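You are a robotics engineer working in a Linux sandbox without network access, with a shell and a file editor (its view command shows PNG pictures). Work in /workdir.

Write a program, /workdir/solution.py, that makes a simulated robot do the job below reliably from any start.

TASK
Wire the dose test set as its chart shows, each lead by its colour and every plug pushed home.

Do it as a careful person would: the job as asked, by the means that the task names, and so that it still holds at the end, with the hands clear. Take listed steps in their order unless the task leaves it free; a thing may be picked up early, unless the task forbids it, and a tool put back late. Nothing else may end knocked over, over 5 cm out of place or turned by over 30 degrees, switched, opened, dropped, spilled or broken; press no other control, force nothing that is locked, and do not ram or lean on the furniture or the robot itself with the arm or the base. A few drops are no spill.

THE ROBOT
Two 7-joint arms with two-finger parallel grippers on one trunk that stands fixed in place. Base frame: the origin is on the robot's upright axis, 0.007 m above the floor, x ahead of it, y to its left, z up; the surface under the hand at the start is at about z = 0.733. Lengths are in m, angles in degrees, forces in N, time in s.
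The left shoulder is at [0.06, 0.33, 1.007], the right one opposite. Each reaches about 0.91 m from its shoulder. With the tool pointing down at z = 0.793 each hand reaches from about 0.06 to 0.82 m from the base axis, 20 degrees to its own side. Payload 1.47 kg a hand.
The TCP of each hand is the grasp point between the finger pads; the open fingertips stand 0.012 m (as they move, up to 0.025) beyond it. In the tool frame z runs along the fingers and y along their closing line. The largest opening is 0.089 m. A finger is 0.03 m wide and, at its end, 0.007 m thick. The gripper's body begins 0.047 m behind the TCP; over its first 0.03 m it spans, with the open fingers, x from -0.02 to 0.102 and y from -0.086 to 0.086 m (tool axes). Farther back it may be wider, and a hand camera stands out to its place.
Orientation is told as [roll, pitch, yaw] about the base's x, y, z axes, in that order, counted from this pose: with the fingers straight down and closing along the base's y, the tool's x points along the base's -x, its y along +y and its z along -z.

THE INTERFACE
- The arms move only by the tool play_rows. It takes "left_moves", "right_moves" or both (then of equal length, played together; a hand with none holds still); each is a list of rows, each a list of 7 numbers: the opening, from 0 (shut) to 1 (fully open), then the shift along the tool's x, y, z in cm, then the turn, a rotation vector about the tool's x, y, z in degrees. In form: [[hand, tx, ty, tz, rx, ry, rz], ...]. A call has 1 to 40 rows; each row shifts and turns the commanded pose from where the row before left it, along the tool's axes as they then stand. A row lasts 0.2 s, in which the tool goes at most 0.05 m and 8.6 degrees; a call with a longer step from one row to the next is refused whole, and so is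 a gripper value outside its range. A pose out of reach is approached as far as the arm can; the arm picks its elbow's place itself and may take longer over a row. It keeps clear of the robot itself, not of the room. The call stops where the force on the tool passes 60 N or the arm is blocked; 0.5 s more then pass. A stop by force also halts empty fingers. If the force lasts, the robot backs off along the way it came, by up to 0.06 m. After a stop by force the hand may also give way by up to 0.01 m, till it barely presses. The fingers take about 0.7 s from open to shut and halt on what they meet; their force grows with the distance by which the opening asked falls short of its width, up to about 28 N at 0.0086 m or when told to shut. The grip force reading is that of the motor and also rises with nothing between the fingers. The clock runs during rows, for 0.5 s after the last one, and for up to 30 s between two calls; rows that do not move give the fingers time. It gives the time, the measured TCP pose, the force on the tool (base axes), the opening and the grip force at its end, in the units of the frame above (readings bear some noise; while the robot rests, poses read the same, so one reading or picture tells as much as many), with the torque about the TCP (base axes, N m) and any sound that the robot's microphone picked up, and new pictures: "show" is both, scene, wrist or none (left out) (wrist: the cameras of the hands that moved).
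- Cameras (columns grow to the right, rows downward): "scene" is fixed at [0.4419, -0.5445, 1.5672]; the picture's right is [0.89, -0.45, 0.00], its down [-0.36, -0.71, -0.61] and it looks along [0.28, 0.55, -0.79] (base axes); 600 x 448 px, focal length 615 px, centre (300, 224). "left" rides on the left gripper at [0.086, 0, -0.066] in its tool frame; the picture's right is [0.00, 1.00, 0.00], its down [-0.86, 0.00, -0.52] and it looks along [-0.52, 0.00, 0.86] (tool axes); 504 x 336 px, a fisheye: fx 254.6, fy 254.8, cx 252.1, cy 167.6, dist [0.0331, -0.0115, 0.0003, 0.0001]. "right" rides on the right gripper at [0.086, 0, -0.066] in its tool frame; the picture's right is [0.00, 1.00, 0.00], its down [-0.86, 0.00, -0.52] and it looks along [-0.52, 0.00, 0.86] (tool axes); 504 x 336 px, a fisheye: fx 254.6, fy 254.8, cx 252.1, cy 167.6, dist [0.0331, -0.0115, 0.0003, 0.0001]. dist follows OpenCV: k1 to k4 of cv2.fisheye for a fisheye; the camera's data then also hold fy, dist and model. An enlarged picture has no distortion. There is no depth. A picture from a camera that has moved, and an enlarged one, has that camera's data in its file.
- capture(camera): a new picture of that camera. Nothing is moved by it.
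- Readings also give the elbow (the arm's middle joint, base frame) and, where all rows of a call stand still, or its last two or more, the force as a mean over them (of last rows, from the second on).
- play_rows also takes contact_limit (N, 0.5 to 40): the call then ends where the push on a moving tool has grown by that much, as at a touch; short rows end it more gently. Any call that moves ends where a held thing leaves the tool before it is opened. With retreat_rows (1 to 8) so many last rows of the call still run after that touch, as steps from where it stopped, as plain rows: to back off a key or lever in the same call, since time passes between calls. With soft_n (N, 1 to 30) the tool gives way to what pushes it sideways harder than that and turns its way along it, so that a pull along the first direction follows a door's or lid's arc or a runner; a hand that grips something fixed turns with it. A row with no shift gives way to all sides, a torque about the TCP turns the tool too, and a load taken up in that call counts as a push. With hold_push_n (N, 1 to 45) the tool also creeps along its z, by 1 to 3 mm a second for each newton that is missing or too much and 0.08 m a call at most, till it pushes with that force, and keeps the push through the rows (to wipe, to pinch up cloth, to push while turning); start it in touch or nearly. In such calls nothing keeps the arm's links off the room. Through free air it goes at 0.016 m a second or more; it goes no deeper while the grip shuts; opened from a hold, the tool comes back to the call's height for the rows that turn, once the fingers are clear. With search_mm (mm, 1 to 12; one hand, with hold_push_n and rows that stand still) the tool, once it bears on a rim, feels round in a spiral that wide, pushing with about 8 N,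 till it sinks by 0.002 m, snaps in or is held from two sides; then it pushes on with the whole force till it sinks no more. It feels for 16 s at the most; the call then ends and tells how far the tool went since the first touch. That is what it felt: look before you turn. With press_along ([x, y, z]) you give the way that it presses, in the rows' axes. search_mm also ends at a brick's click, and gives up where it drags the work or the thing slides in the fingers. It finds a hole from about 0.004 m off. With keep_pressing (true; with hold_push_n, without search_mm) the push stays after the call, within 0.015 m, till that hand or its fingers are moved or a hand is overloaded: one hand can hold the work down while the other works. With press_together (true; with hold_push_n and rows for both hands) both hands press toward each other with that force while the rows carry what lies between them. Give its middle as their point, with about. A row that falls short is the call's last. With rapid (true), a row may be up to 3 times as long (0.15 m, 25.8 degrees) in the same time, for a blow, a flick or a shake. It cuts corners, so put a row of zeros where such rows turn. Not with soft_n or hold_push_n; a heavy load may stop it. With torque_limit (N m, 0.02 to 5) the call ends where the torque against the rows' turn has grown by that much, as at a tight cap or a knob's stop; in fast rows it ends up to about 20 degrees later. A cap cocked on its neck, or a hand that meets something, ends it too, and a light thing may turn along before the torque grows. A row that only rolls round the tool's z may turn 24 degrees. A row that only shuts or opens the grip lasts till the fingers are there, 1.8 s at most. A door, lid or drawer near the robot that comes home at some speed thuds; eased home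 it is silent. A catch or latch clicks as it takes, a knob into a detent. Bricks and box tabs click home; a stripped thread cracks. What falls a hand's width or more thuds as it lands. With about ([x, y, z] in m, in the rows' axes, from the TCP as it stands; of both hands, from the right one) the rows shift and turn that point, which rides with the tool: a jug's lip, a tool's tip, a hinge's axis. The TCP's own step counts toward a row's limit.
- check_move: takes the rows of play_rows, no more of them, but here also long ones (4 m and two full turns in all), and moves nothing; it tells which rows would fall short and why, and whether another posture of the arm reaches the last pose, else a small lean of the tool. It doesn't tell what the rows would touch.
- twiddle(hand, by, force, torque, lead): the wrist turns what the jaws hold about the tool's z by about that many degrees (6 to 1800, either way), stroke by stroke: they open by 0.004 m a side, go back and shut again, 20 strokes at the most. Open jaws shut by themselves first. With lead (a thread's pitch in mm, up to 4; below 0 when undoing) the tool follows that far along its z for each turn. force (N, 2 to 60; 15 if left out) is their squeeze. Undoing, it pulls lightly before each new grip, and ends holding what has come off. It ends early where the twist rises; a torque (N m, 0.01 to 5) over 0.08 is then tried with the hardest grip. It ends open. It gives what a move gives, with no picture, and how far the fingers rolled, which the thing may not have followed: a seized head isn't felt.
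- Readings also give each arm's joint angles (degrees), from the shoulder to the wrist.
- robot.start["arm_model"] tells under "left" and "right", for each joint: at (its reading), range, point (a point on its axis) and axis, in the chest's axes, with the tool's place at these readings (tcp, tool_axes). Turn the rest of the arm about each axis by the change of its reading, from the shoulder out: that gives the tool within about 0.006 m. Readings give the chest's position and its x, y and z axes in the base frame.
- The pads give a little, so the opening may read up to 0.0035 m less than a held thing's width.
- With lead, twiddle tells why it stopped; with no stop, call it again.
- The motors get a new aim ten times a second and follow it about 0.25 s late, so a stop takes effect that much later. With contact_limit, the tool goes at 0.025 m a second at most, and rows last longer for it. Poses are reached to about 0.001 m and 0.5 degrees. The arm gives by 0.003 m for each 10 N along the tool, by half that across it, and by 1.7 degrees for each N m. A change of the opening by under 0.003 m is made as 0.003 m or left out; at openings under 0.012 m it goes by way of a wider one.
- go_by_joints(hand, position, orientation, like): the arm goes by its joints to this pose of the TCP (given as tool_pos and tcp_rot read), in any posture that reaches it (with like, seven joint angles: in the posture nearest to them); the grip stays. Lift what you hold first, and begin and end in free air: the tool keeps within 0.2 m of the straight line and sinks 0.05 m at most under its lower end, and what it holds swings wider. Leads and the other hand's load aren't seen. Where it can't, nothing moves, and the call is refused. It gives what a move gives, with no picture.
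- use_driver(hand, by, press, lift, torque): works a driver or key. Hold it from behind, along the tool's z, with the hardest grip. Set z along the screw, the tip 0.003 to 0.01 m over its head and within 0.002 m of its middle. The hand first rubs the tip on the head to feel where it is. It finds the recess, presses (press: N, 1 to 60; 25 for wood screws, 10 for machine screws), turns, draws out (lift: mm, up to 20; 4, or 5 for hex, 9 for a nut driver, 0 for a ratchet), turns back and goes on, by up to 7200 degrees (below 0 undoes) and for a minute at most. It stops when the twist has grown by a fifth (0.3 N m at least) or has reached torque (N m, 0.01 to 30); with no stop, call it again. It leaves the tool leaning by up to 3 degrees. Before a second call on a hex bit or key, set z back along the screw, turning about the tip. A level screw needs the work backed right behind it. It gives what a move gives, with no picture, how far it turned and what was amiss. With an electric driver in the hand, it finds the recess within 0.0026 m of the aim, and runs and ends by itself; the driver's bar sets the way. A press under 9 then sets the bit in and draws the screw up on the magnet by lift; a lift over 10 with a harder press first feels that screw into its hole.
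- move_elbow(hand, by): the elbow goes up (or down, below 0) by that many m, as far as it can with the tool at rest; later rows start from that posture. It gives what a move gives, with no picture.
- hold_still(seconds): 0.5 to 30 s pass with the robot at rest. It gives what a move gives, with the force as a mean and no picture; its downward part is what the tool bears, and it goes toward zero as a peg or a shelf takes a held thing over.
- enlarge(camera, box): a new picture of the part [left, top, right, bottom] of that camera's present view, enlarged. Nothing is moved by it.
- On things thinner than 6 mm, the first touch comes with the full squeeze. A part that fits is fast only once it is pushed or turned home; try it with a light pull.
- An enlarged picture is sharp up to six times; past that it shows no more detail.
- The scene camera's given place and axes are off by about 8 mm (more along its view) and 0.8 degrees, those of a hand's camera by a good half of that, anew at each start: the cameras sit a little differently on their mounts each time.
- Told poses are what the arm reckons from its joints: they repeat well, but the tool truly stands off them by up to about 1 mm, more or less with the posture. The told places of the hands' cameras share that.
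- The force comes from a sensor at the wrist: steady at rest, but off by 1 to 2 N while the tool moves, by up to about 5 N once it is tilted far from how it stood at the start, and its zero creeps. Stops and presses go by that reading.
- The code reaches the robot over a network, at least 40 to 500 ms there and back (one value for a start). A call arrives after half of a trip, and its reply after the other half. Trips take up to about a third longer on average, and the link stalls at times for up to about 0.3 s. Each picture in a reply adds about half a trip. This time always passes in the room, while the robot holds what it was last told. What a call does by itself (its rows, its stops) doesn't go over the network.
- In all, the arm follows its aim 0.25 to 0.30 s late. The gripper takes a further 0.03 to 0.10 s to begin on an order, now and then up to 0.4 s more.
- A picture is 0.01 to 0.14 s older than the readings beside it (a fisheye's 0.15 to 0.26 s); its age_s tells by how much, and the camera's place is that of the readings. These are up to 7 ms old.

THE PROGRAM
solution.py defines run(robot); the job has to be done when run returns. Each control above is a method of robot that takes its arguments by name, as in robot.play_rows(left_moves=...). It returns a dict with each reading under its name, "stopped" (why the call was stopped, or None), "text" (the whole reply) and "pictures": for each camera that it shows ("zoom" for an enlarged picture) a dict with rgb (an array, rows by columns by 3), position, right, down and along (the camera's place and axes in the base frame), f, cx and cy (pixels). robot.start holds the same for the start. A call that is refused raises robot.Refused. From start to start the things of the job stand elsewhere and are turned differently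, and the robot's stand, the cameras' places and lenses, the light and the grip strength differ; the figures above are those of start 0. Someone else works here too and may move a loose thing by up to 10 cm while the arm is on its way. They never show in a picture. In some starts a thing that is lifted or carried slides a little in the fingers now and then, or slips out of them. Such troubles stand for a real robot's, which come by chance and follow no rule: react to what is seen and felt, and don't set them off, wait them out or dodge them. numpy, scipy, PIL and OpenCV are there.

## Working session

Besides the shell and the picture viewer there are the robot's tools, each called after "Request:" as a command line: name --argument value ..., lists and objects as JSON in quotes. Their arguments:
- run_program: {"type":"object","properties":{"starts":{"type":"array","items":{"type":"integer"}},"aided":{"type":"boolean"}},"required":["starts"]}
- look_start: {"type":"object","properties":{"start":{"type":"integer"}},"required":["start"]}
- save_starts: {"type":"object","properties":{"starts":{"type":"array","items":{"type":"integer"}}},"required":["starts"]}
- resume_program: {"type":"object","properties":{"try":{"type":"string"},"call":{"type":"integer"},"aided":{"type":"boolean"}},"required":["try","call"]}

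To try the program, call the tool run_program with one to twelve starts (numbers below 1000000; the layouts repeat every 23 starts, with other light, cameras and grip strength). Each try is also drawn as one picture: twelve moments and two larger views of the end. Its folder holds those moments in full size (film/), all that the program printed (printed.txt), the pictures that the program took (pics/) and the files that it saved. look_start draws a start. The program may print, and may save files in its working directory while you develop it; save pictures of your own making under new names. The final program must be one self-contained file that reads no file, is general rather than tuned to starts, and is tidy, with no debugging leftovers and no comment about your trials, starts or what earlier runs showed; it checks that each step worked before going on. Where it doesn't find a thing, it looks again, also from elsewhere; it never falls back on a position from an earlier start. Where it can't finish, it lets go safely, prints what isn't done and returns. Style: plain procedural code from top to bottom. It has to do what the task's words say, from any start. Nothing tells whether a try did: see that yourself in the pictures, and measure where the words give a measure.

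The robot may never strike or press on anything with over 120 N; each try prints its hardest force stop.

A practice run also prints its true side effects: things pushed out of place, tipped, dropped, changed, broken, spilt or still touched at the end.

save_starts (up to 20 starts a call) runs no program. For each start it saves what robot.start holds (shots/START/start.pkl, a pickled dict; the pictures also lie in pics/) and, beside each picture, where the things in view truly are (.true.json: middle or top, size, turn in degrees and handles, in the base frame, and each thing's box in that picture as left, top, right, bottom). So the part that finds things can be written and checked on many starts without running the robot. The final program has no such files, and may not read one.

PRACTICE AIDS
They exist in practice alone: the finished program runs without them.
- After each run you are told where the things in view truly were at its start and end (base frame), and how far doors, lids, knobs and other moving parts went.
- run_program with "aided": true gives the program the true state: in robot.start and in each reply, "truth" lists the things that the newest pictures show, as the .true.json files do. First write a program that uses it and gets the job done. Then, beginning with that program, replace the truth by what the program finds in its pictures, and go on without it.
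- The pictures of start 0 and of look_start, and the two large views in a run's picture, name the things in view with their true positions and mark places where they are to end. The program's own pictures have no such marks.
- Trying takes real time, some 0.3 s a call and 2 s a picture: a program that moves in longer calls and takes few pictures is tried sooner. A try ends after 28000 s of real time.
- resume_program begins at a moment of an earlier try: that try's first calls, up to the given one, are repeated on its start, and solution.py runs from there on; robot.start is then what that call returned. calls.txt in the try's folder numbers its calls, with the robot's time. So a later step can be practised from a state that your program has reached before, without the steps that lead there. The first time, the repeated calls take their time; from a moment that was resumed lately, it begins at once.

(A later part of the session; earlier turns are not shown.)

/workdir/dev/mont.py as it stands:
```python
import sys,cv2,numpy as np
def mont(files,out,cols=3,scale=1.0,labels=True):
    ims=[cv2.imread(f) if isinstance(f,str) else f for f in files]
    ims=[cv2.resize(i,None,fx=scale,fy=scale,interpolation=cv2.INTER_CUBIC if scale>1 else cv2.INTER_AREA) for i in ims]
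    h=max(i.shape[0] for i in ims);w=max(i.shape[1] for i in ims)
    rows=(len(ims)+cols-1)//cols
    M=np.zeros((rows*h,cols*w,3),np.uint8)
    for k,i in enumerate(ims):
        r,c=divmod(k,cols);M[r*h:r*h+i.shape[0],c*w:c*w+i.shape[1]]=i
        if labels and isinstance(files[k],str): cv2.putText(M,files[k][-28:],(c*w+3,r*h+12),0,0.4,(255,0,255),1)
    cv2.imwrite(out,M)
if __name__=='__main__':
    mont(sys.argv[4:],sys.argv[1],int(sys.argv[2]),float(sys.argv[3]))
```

```bash
cd /workdir && cat src/50_grasp.py
```

```text
# ---------------------------------------------------------------- choosing a grasp

def obstacle_heights(job):
    """A map of how high the leads stand: cords are thin, plugs and their pins are higher."""
    disc = cv2.getStructuringElement(cv2.MORPH_ELLIPSE, (10, 10))
    bulk = cv2.morphologyEx(job["map"], cv2.MORPH_OPEN, disc).max(-1)
    heights = 0.0045 * job["map"].max(-1) ** 2 + 0.009 * bulk ** 2
    for name, plug in job["loose"].items():
        colour = SOCKETS[name][0]
        along, across, _ = np.moveaxis(apply(inverse(plug), lattice(*MAP_AXES, [0])[:, :, 0]), -1, 0)
        heights[(along > HALF_LENGTH) & (along < HALF_LENGTH + PIN[colour]) & (abs(across) < HOLE[colour][0])] = 0.009
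    return heights


def hand_points(opening):
    outline = np.array(HAND_OUTLINE) + [0, opening / 2, 0]
    outline = np.r_[outline, (outline[1:] + outline[:-1]) / 2]
    camera = lattice([0.069, 0.103], [-0.017, 0.017], [-0.083, -0.049]).reshape(-1, 3)
    return np.concatenate([outline * [x, y, 1] for x in (1, -1) for y in (1, -1)] + [camera])


def hits_set(job, points):
    """Whether any point (set frame) comes near the boxes or a plug that is already in."""
    x, y, z = points.T / job["scale"]
    hit = (np.abs(y) < MAT_HALF) & (x > -0.003) & (z < BOX_HEIGHT + np.where(x > 0.012, 0.018, 0.004))
    for name in job["entered"]:
        hit |= (x > -0.05) & (np.abs(y - SOCKETS[name][1]) < 0.013) & (z < SOCKET_HEIGHT + 0.011)
    return hit.any()


def grip_pose(lean, roll, opening, height):
    """A hand with its fingers just behind a plug's face and their lowest corner at a height (plug frame)."""
    tool = pose(roll=roll) @ tool_pose([0, 0, 0], 0, lean)
    outer = opening / 2 + FINGER_THICKNESS
    corners = apply(tool, lattice([-FINGER_HALF, FINGER_HALF], [-outer, outer], [FINGER_REACH]).reshape(-1, 3))
    rise = height - corners[:, 2].min()
    return shifted(tool, [HALF_LENGTH - 0.0055 - corners[:, 0].max(), -rise * np.tan(np.radians(roll)), rise])


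def seat_pose(job, name):
    return pose(socket_point(job, name) - [HALF_LENGTH * job["scale"], 0, 0])


def possible_grasps(job, heights, thing, half_width, rolls, least_hold):
    """The ways in which a hand can get its fingers round a lying plug or cord, each with a cost."""
    grasps = []
    strip = lattice(np.arange(-0.023, 0.012, 0.001), np.arange(-0.025, 0.0255, 0.001), [0])[:, :, 0]
    around = on_map(heights, apply(thing, strip)) * (np.abs(strip[..., 1]) > half_width + 0.002)
    choices = lattice([2, 8, 14, 22, 30], np.union1d(rolls, np.negative(rolls)), [0.004, 0.002], [0, 0.004])
    for lean, roll, gap, clearance in choices.reshape(-1, 4):
        opening = 2 * (half_width + gap)
        grip = grip_pose(lean, roll, opening, clearance - thing[2, 3])
        edge = apply(grip, lattice(np.linspace(FINGER_HALF, -FINGER_HALF, 16), [0], [FINGER_REACH])[:, 0, 0])
        hold = np.clip(0.45 - edge[:, 2] / min(half_width, 0.0056), 0, 1).mean()
        tool = thing @ grip
        if hold < least_hold or hits_set(job, apply(tool, hand_points(opening))):
            continue
        sole = thing[2, 3] + np.interp(strip[..., 0], edge[:, 0], edge[:, 2])
        sole = sole + strip[..., 1] * np.tan(np.radians(roll)) + 0.0007
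        under = np.abs(strip[..., 1]) < opening / 2 + FINGER_THICKNESS + 0.0005
        crowding = np.sum(np.maximum(around - sole, 0) ** 2 * under) / 0.0005
        cost = crowding + 0.4 / hold + abs(lean - 8) / 100 + abs(roll) / 20 + 0.3 * (gap < 0.003) + 50 * clearance
        for hand in HANDS:
            needed = stretch(hand, job["set"] @ tool)
            if needed < 1:
                grasps.append({"cost": cost + 0.3 * needed + 8 * max(needed - 0.94, 0), "hand": hand,
                               "tool": tool, "grip": grip, "opening": opening})
                grasps[-1]["info"] = dbg_info(lean, roll, gap * 1000, clearance * 1000, hold, crowding, needed)
    return grasps


def cheapest(plans):
    return min(plans, key=lambda plan: plan["cost"], default={"cost": np.inf})


def plan_plug(job, name, plug):
    """The best firm grasp of a plug; "serves" tells whether that hand can also put it into the socket."""
    colour = SOCKETS[name][0]
    rolls = (0, 4) if colour == "white" else (0, 4, 7)
    plans = possible_grasps(job, obstacle_heights(job), plug, HALF_WIDTH[colour] * job["scale"], rolls, 0.5)
    plans = [plan for plan in plans if plan["cost"] < BLOCKED]
    for plan in plans:
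        hand, at_socket = plan["hand"], seat_pose(job, name) @ plan["grip"]
        needed = stretch(hand, job["set"] @ shifted(at_socket, [0.02, 0, 0]))
        turn = abs(heading(hand, plan["tool"]) - heading(hand, at_socket))
        plan["serves"] = needed < 1 and HANDS[hand] * SOCKETS[name][1] > -0.1
        plan["cost"] += (8 * max(needed - 0.94, 0) if plan["serves"] else 1.5) + turn / 400 + (turn > 200)
    return cheapest(plans)


def free_spot(job, near, room, depths, sides=(-0.24, 0.24)):
    """A place on the mat with bare room around it, not far from a point and within ranges of x and y."""
    spots = lattice(np.arange(*sorted(depths), 0.004), np.arange(*sorted(sides), 0.004), [0])[:, :, 0] * job["scale"]
    crowding = on_map(cv2.GaussianBlur(obstacle_heights(job), (0, 0), room / MAP_PITCH), spots)
    cost = 100 * crowding + np.linalg.norm((spots - near)[..., :2], axis=-1)
    return spots[np.unravel_index(cost.argmin(), cost.shape)]


# ---------------------------------------------------------------- taking and laying down

def look_over(job, places):
    """Look over the mat with hands at places along the row, and renew the map; False if the set is lost."""
    for hand in places:
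        set_opening(job, hand, FULL_OPENING, wait=False)
    for back in (0.174, 0.174, 0.21, 0.15):
        move_hands(job, {hand: [job["set"] @ tool_pose([-back, along, SURVEY_HEIGHT])]
                         for hand, along in places.items()})
        views = [look(job, hand, lattice([-0.3, 0.07], [along - 0.2, along + 0.2], [0]))
                 for hand, along in places.items()]
        dbg("survey" if len(places) > 1 else "side", views=views, job=job)
        if follow_set(job, views):
            for view, along in zip(views, places.values()):
                update_map(job, view, [-0.16, 1.2 * along], 0.185)
            return True
    return False


def look_closely(job, hand, thing):
    """Renew the map around a lying thing from right above it."""
    yaw = HANDS[hand] * np.clip(HANDS[hand] * heading(hand, thing @ TOOL_DOWN), -15, 280)
    stances = [pose([*thing[:2, 3], 0], way) @ tool_pose([0.025 - 0.0015 * lean, 0, HOVER_HEIGHT], 0, lean)
               for way in (yaw, 0) for lean in (0, 10, 20, 30)]
    travel(job, hand, min(stances, key=lambda stance: max(stretch(hand, job["set"] @ stance), 0.97)))
    view = look(job, hand, apply(thing, lattice([-0.06, 0.06], [-0.06, 0.06], [0])))
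    dbg("close", view=view, thing=thing, job=job)
    update_map(job, view, thing[:2, 3], 0.06)


def rise_clear(job, hand):
    """Take an empty hand up out of the cords' reach. If one holds it, slacken it and shake it off."""
    for turn in (25, -25, 50, -50):
        start = aim_in_set(job, hand)
        if feel(job, hand, shifted(start, [0, 0, max(CLEAR_HEIGHT - start[2, 3], 0)])):
            return
        caught = aim_in_set(job, hand)
        dbg("HOOKED", caught[:3, 3] * 1000, hand_force(job, hand))
        slack = np.clip([-0.07 - caught[0, 3], -0.3 * caught[1, 3], 0.12 - caught[2, 3]], -0.04, [0.04, 0.04, 0])
        feel(job, hand, shifted(caught, slack))
        set_opening(job, hand, FULL_OPENING if turn > 0 else 0.02)
        feel(job, hand, aim_in_set(job, hand) @ pose(yaw=-HANDS[hand] * turn))


def let_go(job, hand):
    """Open the fingers a little and draw them out the way they came."""
    if job["grip"][hand] == 0:
        set_opening(job, hand, hand_opening(job, hand) + 0.009)
    start = aim_in_set(job, hand)
    feel(job, hand, shifted(start, -0.025 * start[:3, 2]))
    rise_clear(job, hand)


def lower_fingers(job, plan):
    """Lower the open fingers round a lying thing; False if they don't get down."""
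    hand, tool = plan["hand"], plan["tool"]
    up = np.cross(tool[:3, 1], np.cross([0, 0, 1], tool[:3, 1]))
    above = shifted(tool, 0.018 * up)
    set_opening(job, hand, plan["opening"], wait=False)
    if travel(job, hand, shifted(above, [0, 0, HOVER_HEIGHT - 0.015 - above[2, 3]])) and feel(job, hand, above):
        settle(job, hand, SHUT_TIP, apply(above, SHUT_TIP))
        feel(job, hand, aim_in_set(job, hand, -0.0185 * up), step=0.003)
    early = (tool_in_set(job, hand) - tool)[2, 3]
    dbg("down", early * 1000, hand_force(job, hand)[2], bool(job["now"]["stopped"]))
    return early < 0.003 or apply(tool_in_set(job, hand), SHUT_TIP)[2] < 0.007


def take(job, plan, colour, plug):
    """Grip a lying plug and note how it should sit in the hand; False if it isn't between the fingers."""
    hand = plan["hand"]
    if not lower_fingers(job, plan):
        return False
    set_opening(job, hand, 0)
    held = inverse(tool_in_set(job, hand)) @ plug
    job["held"] = pose(held[:3, 3] * [1, 0, 1], 0, np.degrees(np.arctan2(-held[2, 0], held[0, 0])))
    dbg("closed", hand_opening(job, hand) * 1000, hand_force(job, hand)[2])
    return holds(job, hand, colour)


def holds(job, hand, colour):
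    return -0.0022 < hand_opening(job, hand) - 2 * HALF_WIDTH[colour] * job["scale"] < 0.0018


def carry(job, hand, goal):
    """Lift the held plug over the other leads and bring it above a goal; False if it is lost or caught."""
    start = aim_in_set(job, hand) @ job["held"]
    path = [shifted(start, [0, 0, max(0.03 - start[2, 3], 0)])]
    path += [shifted(end, [min(-0.09 - end[0, 3], 0), 0, CARRY_HEIGHT - end[2, 3]]) for end in (start, goal)]
    arrived = move(job, hand, *[plug @ inverse(job["held"]) for plug in path], contact_limit=8)
    dbg("carried", arrived, job["now"]["stopped"], hand_opening(job, hand), hand_force(job, hand))
    return arrived


def lay_down(job, hand, spot):
    """Put the plug on the mat if it is still held, at the spot if it gets there."""
    if hand_opening(job, hand) > CORD_RADIUS:
        carry(job, hand, spot)
        plug = tool_in_set(job, hand) @ job["held"]
        feel(job, hand, aim_in_set(job, hand, [0, 0, LYING_HEIGHT + 0.001 - plug[2, 3]]))


def tip_over(job, hand, side):
    """Push a flat plug that stands on its narrow side between the fingers over, by its top."""
    set_opening(job, hand, 0.02)
    feel(job, hand, aim_in_set(job, hand, [0, 0, 0.012]))
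    set_opening(job, hand, 0.04)
    feel(job, hand, aim_in_set(job, hand, [0, 0, 0.002]) @ pose([0, 0.03 * side, 0]), step=0.003)


def cord_grasps(job, heights, colour, near):
    """Ways to pinch a lead's cord, the cheaper the nearer they are to a point."""
    layer, plans = job["map"][..., COLOURS.index(colour)], []
    cord = np.array([map_point(*place) for place in np.argwhere((layer > 0.7) & (heights < 0.006))]).reshape(-1, 3)
    cord = cord[np.linalg.norm(cord - near, axis=1) > 0.03]
    for point in cord[np.argsort(np.linalg.norm(cord - near, axis=1))[40:500:30]]:
        piece = cord[np.linalg.norm(cord - point, axis=1) < 0.012]
        way = np.linalg.svd(piece - piece.mean(0), full_matrices=False)[2][0]
        middle = pose([*piece.mean(0)[:2], 2 * CORD_RADIUS], np.degrees(np.arctan2(way[1], way[0])))
        plans += [dict(plan, cost=plan["cost"] + 20 * np.linalg.norm(point - near), toward=point)
                  for plan in grasps_around(job, heights, middle, 2 * CORD_RADIUS, 4, 0.6)]
    return plans


def grasps_around(job, heights, middle, half_width, most_roll, least_hold):
    """Grasps with the fingers' middle at a pose, the hand facing either way."""
    things = [middle @ pose(yaw=turn) @ pose([0.0055, 0, 0]) for turn in (0, 180)]
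    return [plan for thing in things
            for plan in possible_grasps(job, heights, thing, half_width, range(0, most_roll + 1, 4), least_hold)]


def draw_clear(job, colour, plug, by_cord):
    """Bring a plug that can't be gripped well where it lies to a free place, by whatever part can be had."""
    heights, middle = obstacle_heights(job), plug[:3, 3]
    plans = cord_grasps(job, heights, colour, middle)
    body, sleeve, long_pin = (0, HALF_WIDTH[colour], 8, 0.35), (-0.032, 0.004, 28, 0.9), (0.033, 0.004, 28, 0.7)
    for along, half_width, most_roll, least_hold in [body, sleeve] + [long_pin] * (PIN[colour] > 0.02):
        part = plug @ pose([along, 0, 0])
        plans += [dict(plan, cost=plan["cost"] + 2 * by_cord, toward=middle)
                  for plan in grasps_around(job, heights, part, half_width * job["scale"], most_roll, least_hold)]
    plan = cheapest(plans)
    dbg("draw", colour, plan["cost"], plan.get("hand"), plan.get("info"), apply(inverse(plug), apply(plan.get("tool", plug), [0, 0, 0.02]))[:2] * 1000)
    if plan["cost"] == np.inf:
        return
    hand = plan["hand"]
    if lower_fingers(job, plan):
        set_opening(job, hand, 0)
        near = middle + np.clip(plan["toward"] - middle, -0.04, 0.04)
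        spot = free_spot(job, near, 0.012, (-0.19, -0.077)) + [0, 0, LYING_HEIGHT + 0.002]
        turn = np.clip(np.clip(angles(plug)[0], -80, 80) - angles(plug)[0], -45, 45)
        goals = [pose(spot, share * turn) @ aim_in_set(job, hand, -middle) for share in (1, 0.5, 0)]
        goal = next((goal for goal in goals if stretch(hand, job["set"] @ goal) < 1
                     and not hits_set(job, apply(goal, hand_points(plan["opening"])))), goals[-1])
        path = [shifted(end, [0, 0, 0.012]) for end in (aim_in_set(job, hand), goal)]
        dbg("shift", (spot - middle)[:2] * 1000, hand_opening(job, hand) * 1000)
        if move(job, hand, *path, goal, contact_limit=7):
            job["mistaken"][colour].clear()
        if job["now"]["stopped"]: dbg("DRAWSTOP", job["now"]["stopped"][:60])  # dbg
    let_go(job, hand)
```

```bash
cd /workdir && cat src/55_held.py src/60_plug.py
```

```text
# ---------------------------------------------------------------- a plug seen from close by

def plug_edges(job, colour, eye):
    """Points on the edges of a plug's body that show from the eye (plug frame), each with a
    direction across its edge, which points outward on the outline, and whether it is on the outline."""
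    length, width, height = HALF_LENGTH - SKIN, HALF_WIDTH[colour] - SKIN, HALF_HEIGHT[colour] - SKIN
    if colour == "white":
        bevel = 0.0007
        rings = [(length, bevel), (length - bevel, 0), (bevel - length, 0), (-length, bevel)]
    else:
        bevel = 0.586 * width
        rings = [(length, 0), (0.0023 - length, 0), (-length, 0.001)]
    section = np.array([(0, y * (width - a), z * (height - b)) for y in (1, -1) for z in (1, -1)
                        for a, b in ((0, bevel), (bevel, 0))])
    corners = np.concatenate([section * [1, 1 - inset / width, 1 - inset / height] + [x, 0, 0] for x, inset in rings])
    hull = ConvexHull(job["scale"] * corners)
    normals, facing = hull.equations[:, :3], hull.equations @ np.r_[eye, 1] > 0
    edges = []
    for face in np.flatnonzero(facing):
        for opposite, other in enumerate(hull.neighbors[face]):
            if normals[face] @ normals[other] < 0.95 and (face < other or not facing[other]):
                a, b = hull.points[np.delete(hull.simplices[face], opposite)]
                across = np.cross(b - a, a - eye)
                across *= np.sign(across @ a) / np.linalg.norm(across)
                count = round(np.linalg.norm(np.cross(b - a, eye)) / np.linalg.norm(eye) / 0.0015)
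                edges += [(a + (b - a) * (i + 0.5) / count, across, not facing[other]) for i in range(count)]
    return [np.array(part) for part in zip(*edges)]


def edge_rater(job, view, colour, guess, blur):
    """A function that rates plug poses (set frame) by how their edges meet those of the view."""
    camera = inverse(job["set"]) @ view["camera"]
    eye = (inverse(guess) @ camera)[:3, 3]
    points, across, outline = plug_edges(job, colour, eye)
    image = np.sqrt(cv2.GaussianBlur(np.float32(view["rgb"]), (0, 0), 0.6 * blur * view["f"] / np.linalg.norm(eye)))
    tint = np.array(TINT[colour]) / np.linalg.norm(TINT[colour])

    def rate(poses):
        inner, outer = [sample(image, project(dict(view, camera=camera), apply_each(poses, points + way * across)))
                        for way in (-blur, blur)]
        step = inner - outer
        return (np.tanh(np.linalg.norm(step, axis=-1)) + outline * np.tanh(step @ tint)).mean(1)

    return rate


def fit_held_plug(job, view, colour, expected):
    """The pose (set frame) of the plug between the fingers, in which it may have slid or tipped."""
    def doubt(poses):
        moved = np.linalg.norm((poses - expected)[:, :3, 3], axis=1)
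        tipped = np.linalg.norm((poses - expected)[:, :3, 0], axis=1)
        return 0.06 * (np.tanh(moved / 0.004) + np.tanh(tipped / 0.08))

    fits = []
    for roll in (0,) if colour == "white" else range(0, 45, 9):
        plug = expected
        for blur, steps, counts in ((0.0007, [0.001, 0, 0.0007, 0, 3, 0], [9, 0, 9, 0, 7, 0]),
                                    (0.0003, [0.0005, 0.0002, 0.0003, 0, 1, 0], [4, 2, 4, 0, 3, 0]),
                                    (0.0002, [0.0002, 0.0001, 0.0001, 0, 0.4, 0.5], [4, 1, 4, 0, 3, 1])):
            rate = edge_rater(job, view, colour, plug @ pose(roll=roll), blur)
            plug, rating = best_pose(lambda poses: rate(poses @ pose(roll=roll)) - doubt(poses), plug, steps, counts)
        fits.append((plug, rating))
    return max(fits, key=lambda fit: fit[1])


def plug_gap(job, hand, name):
    """Look at a socket: how far its plug stands off the panel, or None if no plug shows there."""
    colour, socket = SOCKETS[name][0], socket_point(job, name)
    view = look(job, hand, socket + [[-0.055, 0, 0], [0, 0, 0.036]])
    label = find_label(job, view, name, 0.007)
    if label is not None:
        socket = socket + label - socket_point(job, name, LABEL_HEIGHT)
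    face, body = pose(socket - [0.008, 0, 0]), pose([-HALF_LENGTH * job["scale"], 0, 0])
    for blur, steps, counts in ((0.0007, [0.001, 0.0007, 0, 0, 2, 2], [10, 2, 0, 0, 4, 4]),
                                (0.0003, [0.0002, 0.0002, 0, 0, 0.7, 0.7], [6, 3, 0, 0, 3, 3])):
        rate = edge_rater(job, view, colour, face @ body, blur)
        face, rating = best_pose(lambda faces: rate(faces @ body), face, steps, counts)
    dbg("gap", name, label is not None, (socket[0] - face[0, 3]) * 1000, angles(face)[:2], rating, view=view, name=name, job=job, plug=face @ body)
    return socket[0] - face[0, 3] if rating > EDGE_RATING else None


# ---------------------------------------------------------------- holding the set

def touch_mat(job, hand, spot, tilts):
    """Set the shut fingers down on the mat, tilted away from the other hand; False if they don't get down."""
    side = HANDS[hand]
    tools = [tool_pose(spot, 40 * side, 0, -tilt * side) @ pose(np.negative(SHUT_TIP)) for tilt in tilts]
    tool = min(tools, key=lambda tool: max(stretch(hand, job["set"] @ tool), 0.88))
    set_opening(job, hand, 0, wait=False)
    above = shifted(tool, [0, 0.015 * side, 0.075])
    if move(job, hand, shifted(above, [0, 0.035 * side, 0.06]), above):
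        feel(job, hand, shifted(tool, [0, 0, -0.004]))
    job["foot"] = apply(tool_in_set(job, hand), SHUT_TIP)
    dbg("brace", spot[:2] * 1000, angles(tool @ TOOL_DOWN)[2], job["foot"][2] * 1000)
    if job["foot"][2] > 0.009:
        lift_off_mat(job, hand)
    return job["foot"] is not None


def lift_off_mat(job, hand):
    bear_force(job, hand, np.zeros(3))
    job["aim"][hand], job["foot"] = hand_pose(job, hand), None
    move(job, hand, aim_in_set(job, hand, [0, 0, 0.012]))
    feel(job, hand, aim_in_set(job, hand, [0, 0.03 * HANDS[hand], 0.05]))
    rise_clear(job, hand)


def give(job, hand, force):
    """How far an arm yields to a force on its fingertips (set axes): mostly it swings about its shoulder."""
    arm = apply(tool_in_set(job, hand), SHUT_TIP) - apply(inverse(job["set"]), shoulder(hand))
    return 0.00015 * force + 0.0018 * np.cross(arm, np.cross(force, arm))


def bear_force(job, hand, force):
    """Strain an arm whose fingers rest on the mat, so that about this force acts on them (set axes)."""
    tool = tool_in_set(job, hand)
    goal = shifted(tool, give(job, hand, hand_force(job, hand) - force))
    play(job, **{hand + "_moves": rows_between(tool, goal, 0, 0.008) + still_rows(job, hand, 1)})


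def push_along(job, hand, way, force, rows, **options):
    """Play rows while pushing with a force along a way (set axes)."""
    way = (job["set"][:3, :3] @ way @ hand_pose(job, hand)[:3, :3]).tolist()
    play(job, **{hand + "_moves": rows}, hold_push_n=float(force), press_along=way, **options)


def follow_foot(job, hand):
    """Shift the set frame by as much as the fingers that hold it have gone along with it."""
    if job["foot"] is not None:
        job["set"] = job["set"] @ pose((apply(tool_in_set(job, hand), SHUT_TIP) - job["foot"]) * [1, 1, 0])


def hold_set_down(job, hand, name):
    """Press the free hand's fingers on the mat, near the line of a socket, and pull them back a
    little, so that a push at that socket doesn't shift the set."""
    side, along = HANDS[hand], SOCKETS[name][1]
    view = look(job, hand, lattice([-0.29, -0.11], [along + 0.03 * side, along + 0.22 * side], [0]))
    update_map(job, view, [-0.2, along + 0.125 * side], 0.09)
    spots = [free_spot(job, [-0.21, along, 0], 0.008, (-0.214, -0.17), along + side * np.array(span))
             for span in ((0.06, 0.13), (0.13, 0.19))]
    if any(touch_mat(job, hand, spot, (20, 29, 38)) for spot in spots):
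        force = HOLD * min(MOST_GIVE / np.linalg.norm(give(job, hand, HOLD)), 1)
        for share in (0.6, 1, 1):
            bear_force(job, hand, share * force)
            dbg("held", hand_force(job, hand))
        push_along(job, hand, [0, 0, -1], force[2], still_rows(job, hand, 2), keep_pressing=True)
        dbg("held", hand_force(job, hand), (apply(tool_in_set(job, hand), SHUT_TIP) - job["foot"])[:2] * 1000)
        follow_foot(job, hand)


def release_set(job, hand):
    if job["foot"] is not None:
        lift_off_mat(job, hand)


def touch_free_place(job, hand, along, tilts):
    spot = free_spot(job, [-0.2, along, 0], 0.01, (-0.214, -0.08), (along - 0.1, along + 0.1))
    return travel(job, hand, tool_pose(spot + [0, 0, CLEAR_HEIGHT])) and touch_mat(job, hand, spot, tilts)


def feel_mat_height(job):
    """Touch the bare mat with either hand, and bring the calibration into line with its height."""
    heights = []
    for hand, side in HANDS.items():
        if touch_free_place(job, hand, 0.13 * side, (0,)):
            push_along(job, hand, [0, 0, -1], 4, still_rows(job, hand, 3))
            heights.append(apply(hand_pose(job, hand), SHUT_TIP)[2])
            lift_off_mat(job, hand)
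    dbg("felt", (np.array(heights) - job["set"][2, 3]) * 1000)
    if heights:
        job["felt"] = [min(np.mean(heights), min(heights) + 0.0007)]
        fit_set_and_cameras(job)


def slide_set_back(job):
    """Draw the set back to its place, with fingers pressed on its mat."""
    hand, way = nearer_hand(job["set"][1, 3]), set_drift(job)
    dbg("plug", "back", way * 1000)
    if touch_free_place(job, hand, 0, (0, 20)):
        bear_force(job, hand, [0, 0, 20] - 7 * way / np.linalg.norm(way))
        tool = tool_in_set(job, hand)
        push_along(job, hand, [0, 0, -1], 20, rows_between(tool, shifted(tool, way), 0, 0.002)[:40])
        dbg("SLID_BACK", hand_force(job, hand), (apply(tool_in_set(job, hand), SHUT_TIP) - job["foot"])[:2] * 1000)
        follow_foot(job, hand)
        lift_off_mat(job, hand)


def set_drift(job):
    """The way from where the set stands to where it belongs (set axes)."""
    return (inverse(job["set"]) @ job["place"])[:3, 3] * [1, 1, 0]


# ---------------------------------------------------------------- plugging in

def look_from_side(job, hand, name):
    """Look over the mat with the free hand, beside the one that works at a socket."""
    return look_over(job, {hand: SOCKETS[name][1] + 0.18 * HANDS[hand]})


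def press(job, hand, force, **options):
    """Push toward the boxes with a force; gives how far the plug's face should then be from them."""
    push_along(job, hand, [1, 0, 0], force, still_rows(job, hand, 6), **options)
    job["aim"][hand] = hand_pose(job, hand)
    follow_foot(job, OTHER[hand])
    say(job, hand, "search" if "search_mm" in options else "push %d" % force)  # dbg
    return (job["seat"] - tool_in_set(job, hand) @ job["held"])[0, 3]


def push_home(job, hand, name):
    """Push ever harder till the plug snaps in, and once more, or till the fingers slide on.
    False if the pin seems only to bear on the socket's rim."""
    pin = PIN[SOCKETS[name][0]] * job["scale"]
    for force in PUSHES[:3] if job["foot"] is None else PUSHES:
        gap = press(job, hand, force, soft_n=2)
        if job["snapped"]:
            press(job, hand, force + 1, soft_n=2)
        if job["snapped"] or gap < -0.008 or (force > 20 and gap > pin - 0.002):
            break
    press(job, hand, 1, soft_n=2)
    return job["snapped"] or gap < pin - 0.0035


def socket_in_space(job, view, name):
    """Where a socket is. One that shows too high or low is mostly farther or nearer: its height is known."""
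    found = find_socket(job, view, name, 0.007)
    if found is None:
        return None
    sight = found - (inverse(job["set"]) @ view["camera"])[:3, 3]
    return found + 0.75 * sight * (socket_point(job, name) - found)[2] / sight[2]


def line_up(job, hand, name):
    """See how the held plug sits and bring its pin right before the socket; False if that can't be done."""
    colour, seat = SOCKETS[name][0], seat_pose(job, name)
    pin = PIN[colour] * job["scale"]
    waiting, tip = shifted(seat, [-pin - 0.013, 0, -0.01]), [HALF_LENGTH + pin, 0, 0]
    for attempt in range(3):
        feel(job, hand, waiting @ inverse(job["held"]))
        if not holds(job, hand, colour):
            return False
        if attempt == 0 and job["foot"] is None:
            hold_set_down(job, OTHER[hand], name)
            feel(job, hand, waiting @ inverse(job["held"]))
        view = look(job, hand, [apply(waiting, [-0.03, 0, -0.008]), socket_point(job, name, LABEL_HEIGHT)])
        tool = inverse(job["set"]) @ view["told"] @ inverse(job["mount"][hand])
        plug, rating = fit_held_plug(job, view, colour, tool @ job["held"])
        socket = socket_in_space(job, view, name)
        dbg("inhand", rating, (plug - tool @ job["held"])[:3, 3] * 1000, angles(plug)[1], None if socket is None else (socket - socket_point(job, name))[:2] * 1000, view=view, held=job["held"], name=name, job=job)
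        if rating > EDGE_RATING:
            job["held"] = inverse(tool) @ plug
        at_socket = seat @ inverse(job["held"])
        fingers = apply(at_socket, hand_points(hand_opening(job, hand)))
        if hits_set(dict(job, entered=()), fingers - [0.002, 0, 0]) or at_socket[0, 2] > np.sin(np.radians(37)):
            dbg("SLID")
            return False
        if socket is not None:
            job["seat"] = shifted(seat, socket - socket_point(job, name))
            before = shifted(job["seat"], [-pin - 0.004, 0, 0])
            arrived = feel(job, hand, before @ inverse(job["held"]), step=0.005)
            settle(job, hand, apply(job["held"], tip), apply(before, tip))
            return arrived
        waiting = shifted(waiting, [-0.008, 0, 0])
    return False


def plug_in(job, hand, name):
    """Put the held plug into its socket and push it home; False if the pin doesn't go in."""
    pin, entered = PIN[SOCKETS[name][0]] * job["scale"], False
    feel(job, hand, shifted(seat_pose(job, name), [-pin - 0.016, 0, 0.03]) @ inverse(job["held"]))
    for attempt in range(3):
        if not line_up(job, hand, name):
            break
        say(job, hand, "aligned")  # dbg
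        move(job, hand, aim_in_set(job, hand, [pin + 0.002, 0, 0]), step=0.002, contact_limit=5)
        if attempt > 0 and press(job, hand, 8, soft_n=2) > pin - 0.003:
            press(job, hand, 8, search_mm=3)
        # A plug that doesn't come away with a light pull is in its socket, too.
        entered = push_home(job, hand, name) or not feel(job, hand, aim_in_set(job, hand, [-0.012, 0, 0]))
        if entered:
            break
    release_set(job, OTHER[hand])
    return entered


def push_from_behind(job, hand, name):
    """Push on the back of a plug that is only part of the way in, with the fingers round its sleeve."""
    job["seat"] = seat_pose(job, name)
    plug, back = shifted(job["seat"], [-job["entered"][name], 0, 0]), [-HALF_LENGTH * job["scale"], 0, 0]
    edge = pose([FINGER_HALF, 0, 0.012 - FINGER_REACH])
    grip = min((tool_pose(back, 0, lean) @ edge for lean in (0, 8, 16, 24)),
               key=lambda grip: max(stretch(hand, job["set"] @ shifted(plug @ grip, [0.025, 0, 0])), 0.96))
    job["held"] = inverse(grip)
    if lower_fingers(job, {"hand": hand, "tool": shifted(plug @ grip, [-0.006, 0, 0]), "opening": 0.02}):
        set_opening(job, hand, 0.008)
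        if look_from_side(job, OTHER[hand], name):
            hold_set_down(job, OTHER[hand], name)
            push_home(job, hand, name)
            release_set(job, OTHER[hand])
        feel(job, hand, aim_in_set(job, hand, [-0.003, 0, 0]))
        set_opening(job, hand, 0.02)
    let_go(job, hand)
```

```bash
cd /workdir && cat src/90_main.py dev/debug_tail.py dev/mk.sh dev/summ.py
```

```text
# ---------------------------------------------------------------- the job

def check_sockets(job, names):
    """Look whether plugs are in these sockets, and note how far each stands off its panel."""
    for name in list(names):
        job["entered"][name] = plug_gap(job, nearer_hand(SOCKETS[name][1]), name)
        if job["entered"][name] is None:
            del job["entered"][name]
            job["snaps"].discard(name)


def is_home(job, name):
    return job["entered"].get(name, np.inf) < (0.0025 if name in job["snaps"] else 0.0003)


def loose_plugs(job):
    """The plugs that lie about, by the socket that each is to go into."""
    plugs = {}
    for colour in COLOURS:
        names = [name for name in SOCKETS if SOCKETS[name][0] == colour and name not in job["entered"]]
        found = sorted(find_plugs(job, colour, len(names)) if names else [], key=lambda plug: -plug[1, 3])
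        if len(found) < len(names) and found and found[0][1, 3] < 0:
            names.reverse()
        plugs.update(zip(names, found))
    return plugs


def plugs_covered(job, name):
    """How many other loose plugs the cord would hang over, once this socket is filled."""
    ends = [SOCKETS[end][1] for end in [*job["entered"], name] if SOCKETS[end][0] == SOCKETS[name][0]]
    return sum(min(ends) - 0.04 < plug[1, 3] < max(ends) + 0.04 and plug[0, 3] > np.ptp(ends) / 2 - 0.275
               for other, plug in job["loose"].items() if other != name)


def next_socket(job):
    """The socket to work on: in order, unless its plug is hemmed in or its cord would cover other plugs."""
    def rank(name):
        if name in job["entered"]:
            return 0
        if name not in job["loose"]:
            return 100 + job["tries"][name]
        cost = min(plan_plug(job, name, job["loose"][name])["cost"], 1 if SOCKETS[name][0] == "blue" else 4)
        return cost + 0.5 * ORDER.index(name) + 1.5 * plugs_covered(job, name) + 0.4 * job["tries"][name]

    names = [name for name in ORDER if not is_home(job, name)
             and (job["pushes"][name] < 2 if name in job["entered"] else job["tries"][name] < 9)]
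    return min(names, key=rank, default=None)


def fetch_stray(job, colour):
    """Draw a lead whose plug doesn't show toward the middle of the mat, by its outermost part."""
    layer = job["map"][:np.searchsorted(MAP_AXES[0], -0.06), :, COLOURS.index(colour)]
    cord = [map_point(*place) for place in np.argwhere(cv2.blur(layer, (3, 3)) > 0.8)]
    dbg("plug", "stray", colour)
    if cord:
        end = pose(max(cord, key=lambda point: np.hypot(2 * (point[0] + 0.1), point[1])))
        look_closely(job, nearer_hand(end[1, 3]), end)
        draw_clear(job, colour, end, by_cord=True)


def wire_one(job, name):
    """Take a plug and put it into its socket; where that can't be done yet, lay it out better."""
    colour, rough = SOCKETS[name][0], job["loose"][name]
    look_closely(job, plan_plug(job, name, rough).get("hand", nearer_hand(rough[1, 3])), rough)
    fits = {other: fit_lying_plug(job, SOCKETS[other][0], plug[:3, 3]) for other, plug in job["loose"].items()}
    job["loose"] = {other: plug for other, (plug, _) in fits.items()}
    plug, rating = fits[name]
    plan = plan_plug(job, name, plug)
    dbg("plug", name, rating, plug[:2, 3] * 1000, angles(plug)[0], plan["cost"], plan.get("hand"), plan.get("info"), plug=plug, name=name, job=job)
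    if rating < PLUG_RATING:
        job["mistaken"][colour].append(rough)
        return
    if plan["cost"] == np.inf or job["tries"][name] % 4 == 0:
        draw_clear(job, colour, plug, by_cord=job["tries"][name] % 3 == 0)
        return
    hand = plan["hand"]
    spot = pose(free_spot(job, [-0.12, 0.6 * SOCKETS[name][1], 0], 0.014, (-0.19, -0.09)))
    if not take(job, plan, colour, plug):
        if abs(hand_opening(job, hand) - 2 * HALF_HEIGHT[colour] * job["scale"]) < 0.0015:
            dbg("TIP")
            tip_over(job, hand, (-1) ** job["tries"][name])
    elif not plan["serves"]:
        lay_down(job, hand, spot)
    elif not carry(job, hand, seat_pose(job, name)):
        lay_down(job, hand, plug)
    elif look_from_side(job, OTHER[hand], name) and plug_in(job, hand, name):
        job["entered"][name] = np.inf
    else:
        move_hands(job, {OTHER[hand]: [rest_pose(job, OTHER[hand])]})
        lay_down(job, hand, spot)
    let_go(job, hand)


def survey(job):
    """Look over the whole mat with both hands; False if the set is lost."""
    found = look_over(job, {hand: 0.15 * side for hand, side in HANDS.items()})
    for hand in HANDS:
        mend_posture(job, hand)
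    return found


def wire_set(job):
    """Look, then work on one socket, until all plugs are home or nothing more can be tried."""
    slides = 0
    while survey(job):
        check_sockets(job, job["entered"])
        job["loose"] = loose_plugs(job)
        check_sockets(job, SOCKETS.keys() - job["entered"].keys() - job["loose"].keys())
        if np.linalg.norm(set_drift(job)) > 0.018 and slides < 4:
            slides += 1
            slide_set_back(job)
            continue
        name = next_socket(job)
        if name is None or sum(job["tries"].values()) > 24:
            return
        job["snapped"] = False
        job["pushes" if name in job["entered"] else "tries"][name] += 1
        if name in job["entered"]:
            dbg("plug", "finish", name)
            push_from_behind(job, nearer_hand(SOCKETS[name][1]), name)
        elif name in job["loose"]:
            wire_one(job, name)
        else:
            fetch_stray(job, SOCKETS[name][0])
        if job["snapped"] and name in job["entered"]:
            job["snaps"].add(name)
        dbg("seated", job["snapped"], name in job["entered"])


def run(robot):
    job = {"robot": robot, "now": robot.start, "at_rest": True, "scale": 1.0, "foot": None, "snapped": False,
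           "entered": {}, "snaps": set(), "loose": {}, "mistaken": {colour: [] for colour in COLOURS},
           "tries": dict.fromkeys(SOCKETS, 0), "pushes": dict.fromkeys(SOCKETS, 0),
           "map": np.zeros((len(MAP_AXES[0]), len(MAP_AXES[1]), len(COLOURS)), np.float32)}
    job["aim"] = {hand: hand_pose(job, hand) for hand in HANDS}
    job["posture"] = {hand: robot.start[hand + "_joint angles"] for hand in HANDS}
    job["grip"] = {hand: 1.0 for hand in HANDS}
    job["lens"] = {hand: as_view(robot.start["pictures"][hand]) for hand in HANDS}
    job["mount"] = {hand: inverse(job["aim"][hand]) @ job["lens"][hand]["told"] for hand in HANDS}
    job["skew"] = {hand: np.eye(4) for hand in HANDS}
    if any(locate_set(job) and calibrate(job) for _ in range(3)):
        job["place"] = job["set"]
        if survey(job):
            feel_mat_height(job)
            wire_set(job)
    print("not done:", [name for name in SOCKETS if not is_home(job, name)], sum(job["tries"].values()), sum(job["pushes"].values()))


# ---- development wrapper
import pickle as _pickle, time as _time, traceback as _tb
_run = run
class _Spy:
    def __init__(self, robot):
        self._r = robot; self.start = robot.start; self.Refused = robot.Refused; self.log = [("start", {}, _slim(robot.start))]
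    def __getattr__(self, name):
        def call(**kw):
            r = getattr(self._r, name)(**kw)
            self.log.append((name, kw, _slim(r)))
            return r
        return call
def _slim(r):
    return {k: v for k, v in r.items() if k != "pictures"}
def run(robot):
    global SPY
    SPY = spy = _Spy(robot); t = _time.time(); c = _time.process_time()
    np.set_printoptions(precision=1, suppress=True, linewidth=200)
    try:
        _run(spy)
    except Exception:
        TXT.append(_tb.format_exc()); raise
    finally:
        _pickle.dump((spy.log, DBG), open("log.pkl", "wb"))
        open("debug.txt", "w").write("\n".join(TXT) + "\nreal %.0f cpu %.0f\n" % (_time.time() - t, _time.process_time() - c))
DBG, TXT = [], []
def dbg_info(*a):
    return " ".join("%.3g" % x for x in a)
def dbg(*a, **data):
    n = len(SPY.log) - 1
    TXT.append("[%d] " % n + " ".join(str(round(float(x), 3)) if isinstance(x, (float, np.floating)) else str(x) for x in a))
    if data:
        DBG.append((n, a[0], _pickle.loads(_pickle.dumps({k: ({q: w for q, w in v.items() if q not in ("robot", "lens", "now", "map", "sockets", "tips")} if k == "job" else v) for k, v in data.items()}))))
def say(job, hand, what):
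    P = tool_in_set(job, hand) @ job["held"]
    dbg(what, (P - job["seat"])[:3, 3] * 1000, angles(P), hand_force(job, hand), job["now"].get("heard"), (job["now"]["stopped"] or "")[28:70], held=job["held"])
cd /workdir
cat src/*.py > dev/lib.py; printf '\n\ndef dbg(*a,**k):\n    if VERB[0]: print("   dbg",*a)\nVERB=[False]\ndef dbg_info(*a):\n    return " ".join("%%.3g" %% x for x in a)\n' >> dev/lib.py
cat src/*.py dev/debug_tail.py > solution.py
python3 -m pyflakes solution.py 2>/dev/null; python3 -m py_compile solution.py
import sys,re,glob
full='-v' in sys.argv
for d in sorted([a for a in sys.argv[1:] if a[0]!='-'],key=lambda a:(a[:8],int(re.findall(r'\d+',a)[1]))):
    gaps={}; out=[]; line=''; bad=False
    def flush():
        global line,bad
        if line: out.append('\n'+line if bad or full else ' '+short)
        line=''; bad=False
    for l in open(d+'/debug.txt'):
        l=l.rstrip(); m=re.match(r'\[(\d+)\] (\S+) ?(.*)',l)
        if not m:
            flush(); out.append((' ' if l.startswith('real') else '\n')+l); continue
        n,k,r=m.groups(); r=re.sub(r'\s+',' ',r).replace('[ ','[').replace(' ]',']').replace('electrometer ','').replace(' OUT','').replace('ion chamber','ion').replace('printer DATA','prn').replace('kV sensor','sens').replace('battery','bat')
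        r=re.sub(r'(\d\.\d\d)\d+',r'\1',r); w=r.split()
        if k in('blue','red','yellow','white','survey','side','close','plans','SHORT'): continue
        if k=='track':
            v=[abs(float(x)) for x in re.search(r'\[(.*)\]',r).group(1).split()]
            if max(v)>3.6: line+=' |TRACK '+r; bad=True
        elif k=='calibrated': flush(); line=short='cal(%s)'%' '.join(w[:4])
        elif k=='plug': flush(); line=f'[{n}] '+r; short=w[0]; bad=True; odd=False
        elif k=='down': line+=' |dn '+r[:-4]
        elif k=='closed': line+=' |cl '+r
        elif k=='brace':
            line+=' |br '+r
            if float(w[-1])>6: odd=True
        elif k=='held': line=re.sub(r' F\[[^]]*\]$','',line)+' F'+r
        elif k=='carried':
            if not r.startswith('True'): line+=' |CARRY '+r[:80]; odd=True
        elif k=='inhand':
            line+=' |ih '+r
            if 'None' in r or float(w[0])<0.75: odd=True
        elif k in('aligned','contact','search','push'):
            b=re.findall(r'\[(.*?)\]',r); p=b[0].split(); a=b[1].split()
            line+=' |'+(k[0] if k!='push' else w[0])+':'+p[0]+('*' if 'snap' in r else '')+('(%s)'%','.join(p[1:]) if k in('search','aligned') or w[0]=='1' else '')
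            if 'snap' in r: short+='*'+(w[0] if k=='push' else k[0])
            if k=='search' or line.count('|a:')>1: odd=True
        elif k=='gap':
            gaps[w[0]]='%.1f'%float(w[2])
            if float(w[2])>2.0 or float(w[-1])<0.75 or w[1]=='False': line+=' |GAP '+r; bad=True
        elif k=='seated': line+=' => '+r; bad=odd or 'False' in r or 'TRACK' in line
        else: line+=' |'+k.upper()+' '+r; odd=bad=True
    flush()
    print('==',d[5:],''.join(out),'gaps',*gaps.values())
```

```bash
cd /workdir && ls runs | tr '\n' ' '; cat dev/obj.py; cat dev/show.py; grep -n "survey\|plug\|TIP\|seated" runs/010_start0/debug.txt | cut -c1-170 | head -50
```

```text
003_start0 004_start0 005_start0 006_start0 007_start0 007_start1 007_start10 007_start11 007_start2 007_start3 007_start4 007_start5 007_start6 007_start7 007_start8 007_start9 008_start0 008_start1 008_start2 008_start3 009_start0 009_start1 009_start2 009_start3 009_start4 009_start5 009_start6 009_start7 010_start0 010_start10 010_start11 010_start13 010_start19 010_start2 010_start4 010_start7 import pickle,sys,numpy as np
log,D=pickle.load(open(sys.argv[1]+'/log.pkl','rb'))
name=sys.argv[2]; near=np.array([float(x) for x in sys.argv[3].split(',')]); last=None
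for i in range(int(sys.argv[4]),min(int(sys.argv[5])+1,len(log))):
    n,k,r=log[i]
    s=[t for t in r.get('truth',[]) if t['name']==name and np.linalg.norm(np.array(t['centre'][:2])-near)<0.12]
    if s:
        cur={a:b for a,b in s[0].items() if a not in('name','box','boxes','handles')}
        if cur!=last:
            hs=[h for h in('left','right') if h+'_moves' in k]
            print(i,*cur.values(),*[(h[0],r[h+'_tool_pos'],r[h+'_opening']) for h in hs])
        last=cur
import pickle,sys,cv2
sys.path.insert(0,'dev')
from mont import mont
# show.py cols scale run:tag[:lo-hi] ...
ims=[]
for a in sys.argv[3:]:
    p=a.split(':'); log,D=pickle.load(open('runs/'+p[0]+'/log.pkl','rb'))
    lo,hi=map(int,p[2].split('-')) if len(p)>2 else (0,10**6)
    for n,t,x in D:
        if t in p[1].split(',') and lo<=n<=hi:
            for v in x.get('views',[x.get('view')]):
                im=v['rgb'][::-1,::-1,::-1].copy(); cv2.putText(im,p[0].split('t')[-1]+' %d'%n,(5,30),0,1.1,(255,0,255),2); ims.append(im)
mont(ims,'view/show.png',int(sys.argv[1]),float(sys.argv[2]))
2:[20] survey
9:[22] plug electrometer DOSE 0.872 [ -62.5 -221.3] -90.0 1.085 right 8 4 4 0 0.946 0 0.792
27:[54] seated True True
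28:[57] survey
36:[60] plug electrometer kV 0.866 [-210.3  171.5] 43.0 0.669 left 8 0 4 0 0.997 0 0.535
52:[90] seated True True
53:[93] survey
62:[97] plug electrometer PRINT 0.873 [-142.5 -193.7] -88.5 1.869 right 22 0 2 0 0.592 0.312 0.735
77:[125] seated True True
78:[128] survey
88:[133] plug battery OUT 0.859 [-108.5 -220.6] -90.0 0.851 right 8 0 4 0 0.997 0 0.75
106:[163] seated True True
107:[166] survey
118:[172] plug electrometer POWER 0.869 [-113.8  131.4] 77.0 0.814 left 8 0 4 0 0.997 0 0.736
135:[201] seated True True
136:[204] survey
147:[211] plug printer DATA 0.806 [-142.2  222.3] 71.5 0.767 left 8 0 4 0 0.997 0 0.624
150:[217] TIP
151:[223] seated False False
152:[226] survey
163:[233] plug printer DATA 0.789 [-141.2  221.8] 73.0 0.772 left 8 0 4 0 0.997 0 0.627
166:[237] TIP
167:[243] seated False False
168:[246] survey
179:[253] plug kV sensor OUT 0.855 [-172.1 -192.1] -47.0 0.703 right 8 0 4 0 0.997 0 0.615
196:[281] seated True True
197:[284] survey
208:[292] plug ion chamber OUT 0.87 [-89.9 206.5] 114.5 0.914 left 8 0 4 0 0.997 0 0.754
226:[324] seated True True
227:[327] survey
238:[336] plug printer DATA 0.789 [-146.8  222.7] 74.5 0.774 left 8 0 4 0 0.997 0 0.621
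241:[340] TIP
242:[346] seated False False
243:[349] survey
254:[358] plug printer DATA 0.786 [-146.5  222.1] 76.0 0.778 left 8 0 4 0 0.997 0 0.623
258:[366] seated False False
259:[369] survey
270:[378] plug printer DATA 0.803 [-180.8  233.4] 80.0 0.773 left 8 0 4 0 0.997 0 0.572
273:[384] TIP
274:[390] seated False False
275:[393] survey
286:[402] plug printer DATA 0.792 [-180.9  232.6] 85.5 0.788 left 8 0 4 0 0.997 0 0.579
289:[406] TIP
290:[412] seated False False
291:[415] survey
302:[424] plug printer DATA 0.78 [-183.   233.6] 88.5 0.796 left 8 0 4 0 0.997 0 0.578
305:[429] TIP
306:[435] seated False False
307:[438] survey
318:[447] plug printer DATA 0.784 [-183.   233.6] 88.5 0.796 left 8 0 4 0 0.997 0 0.578
```

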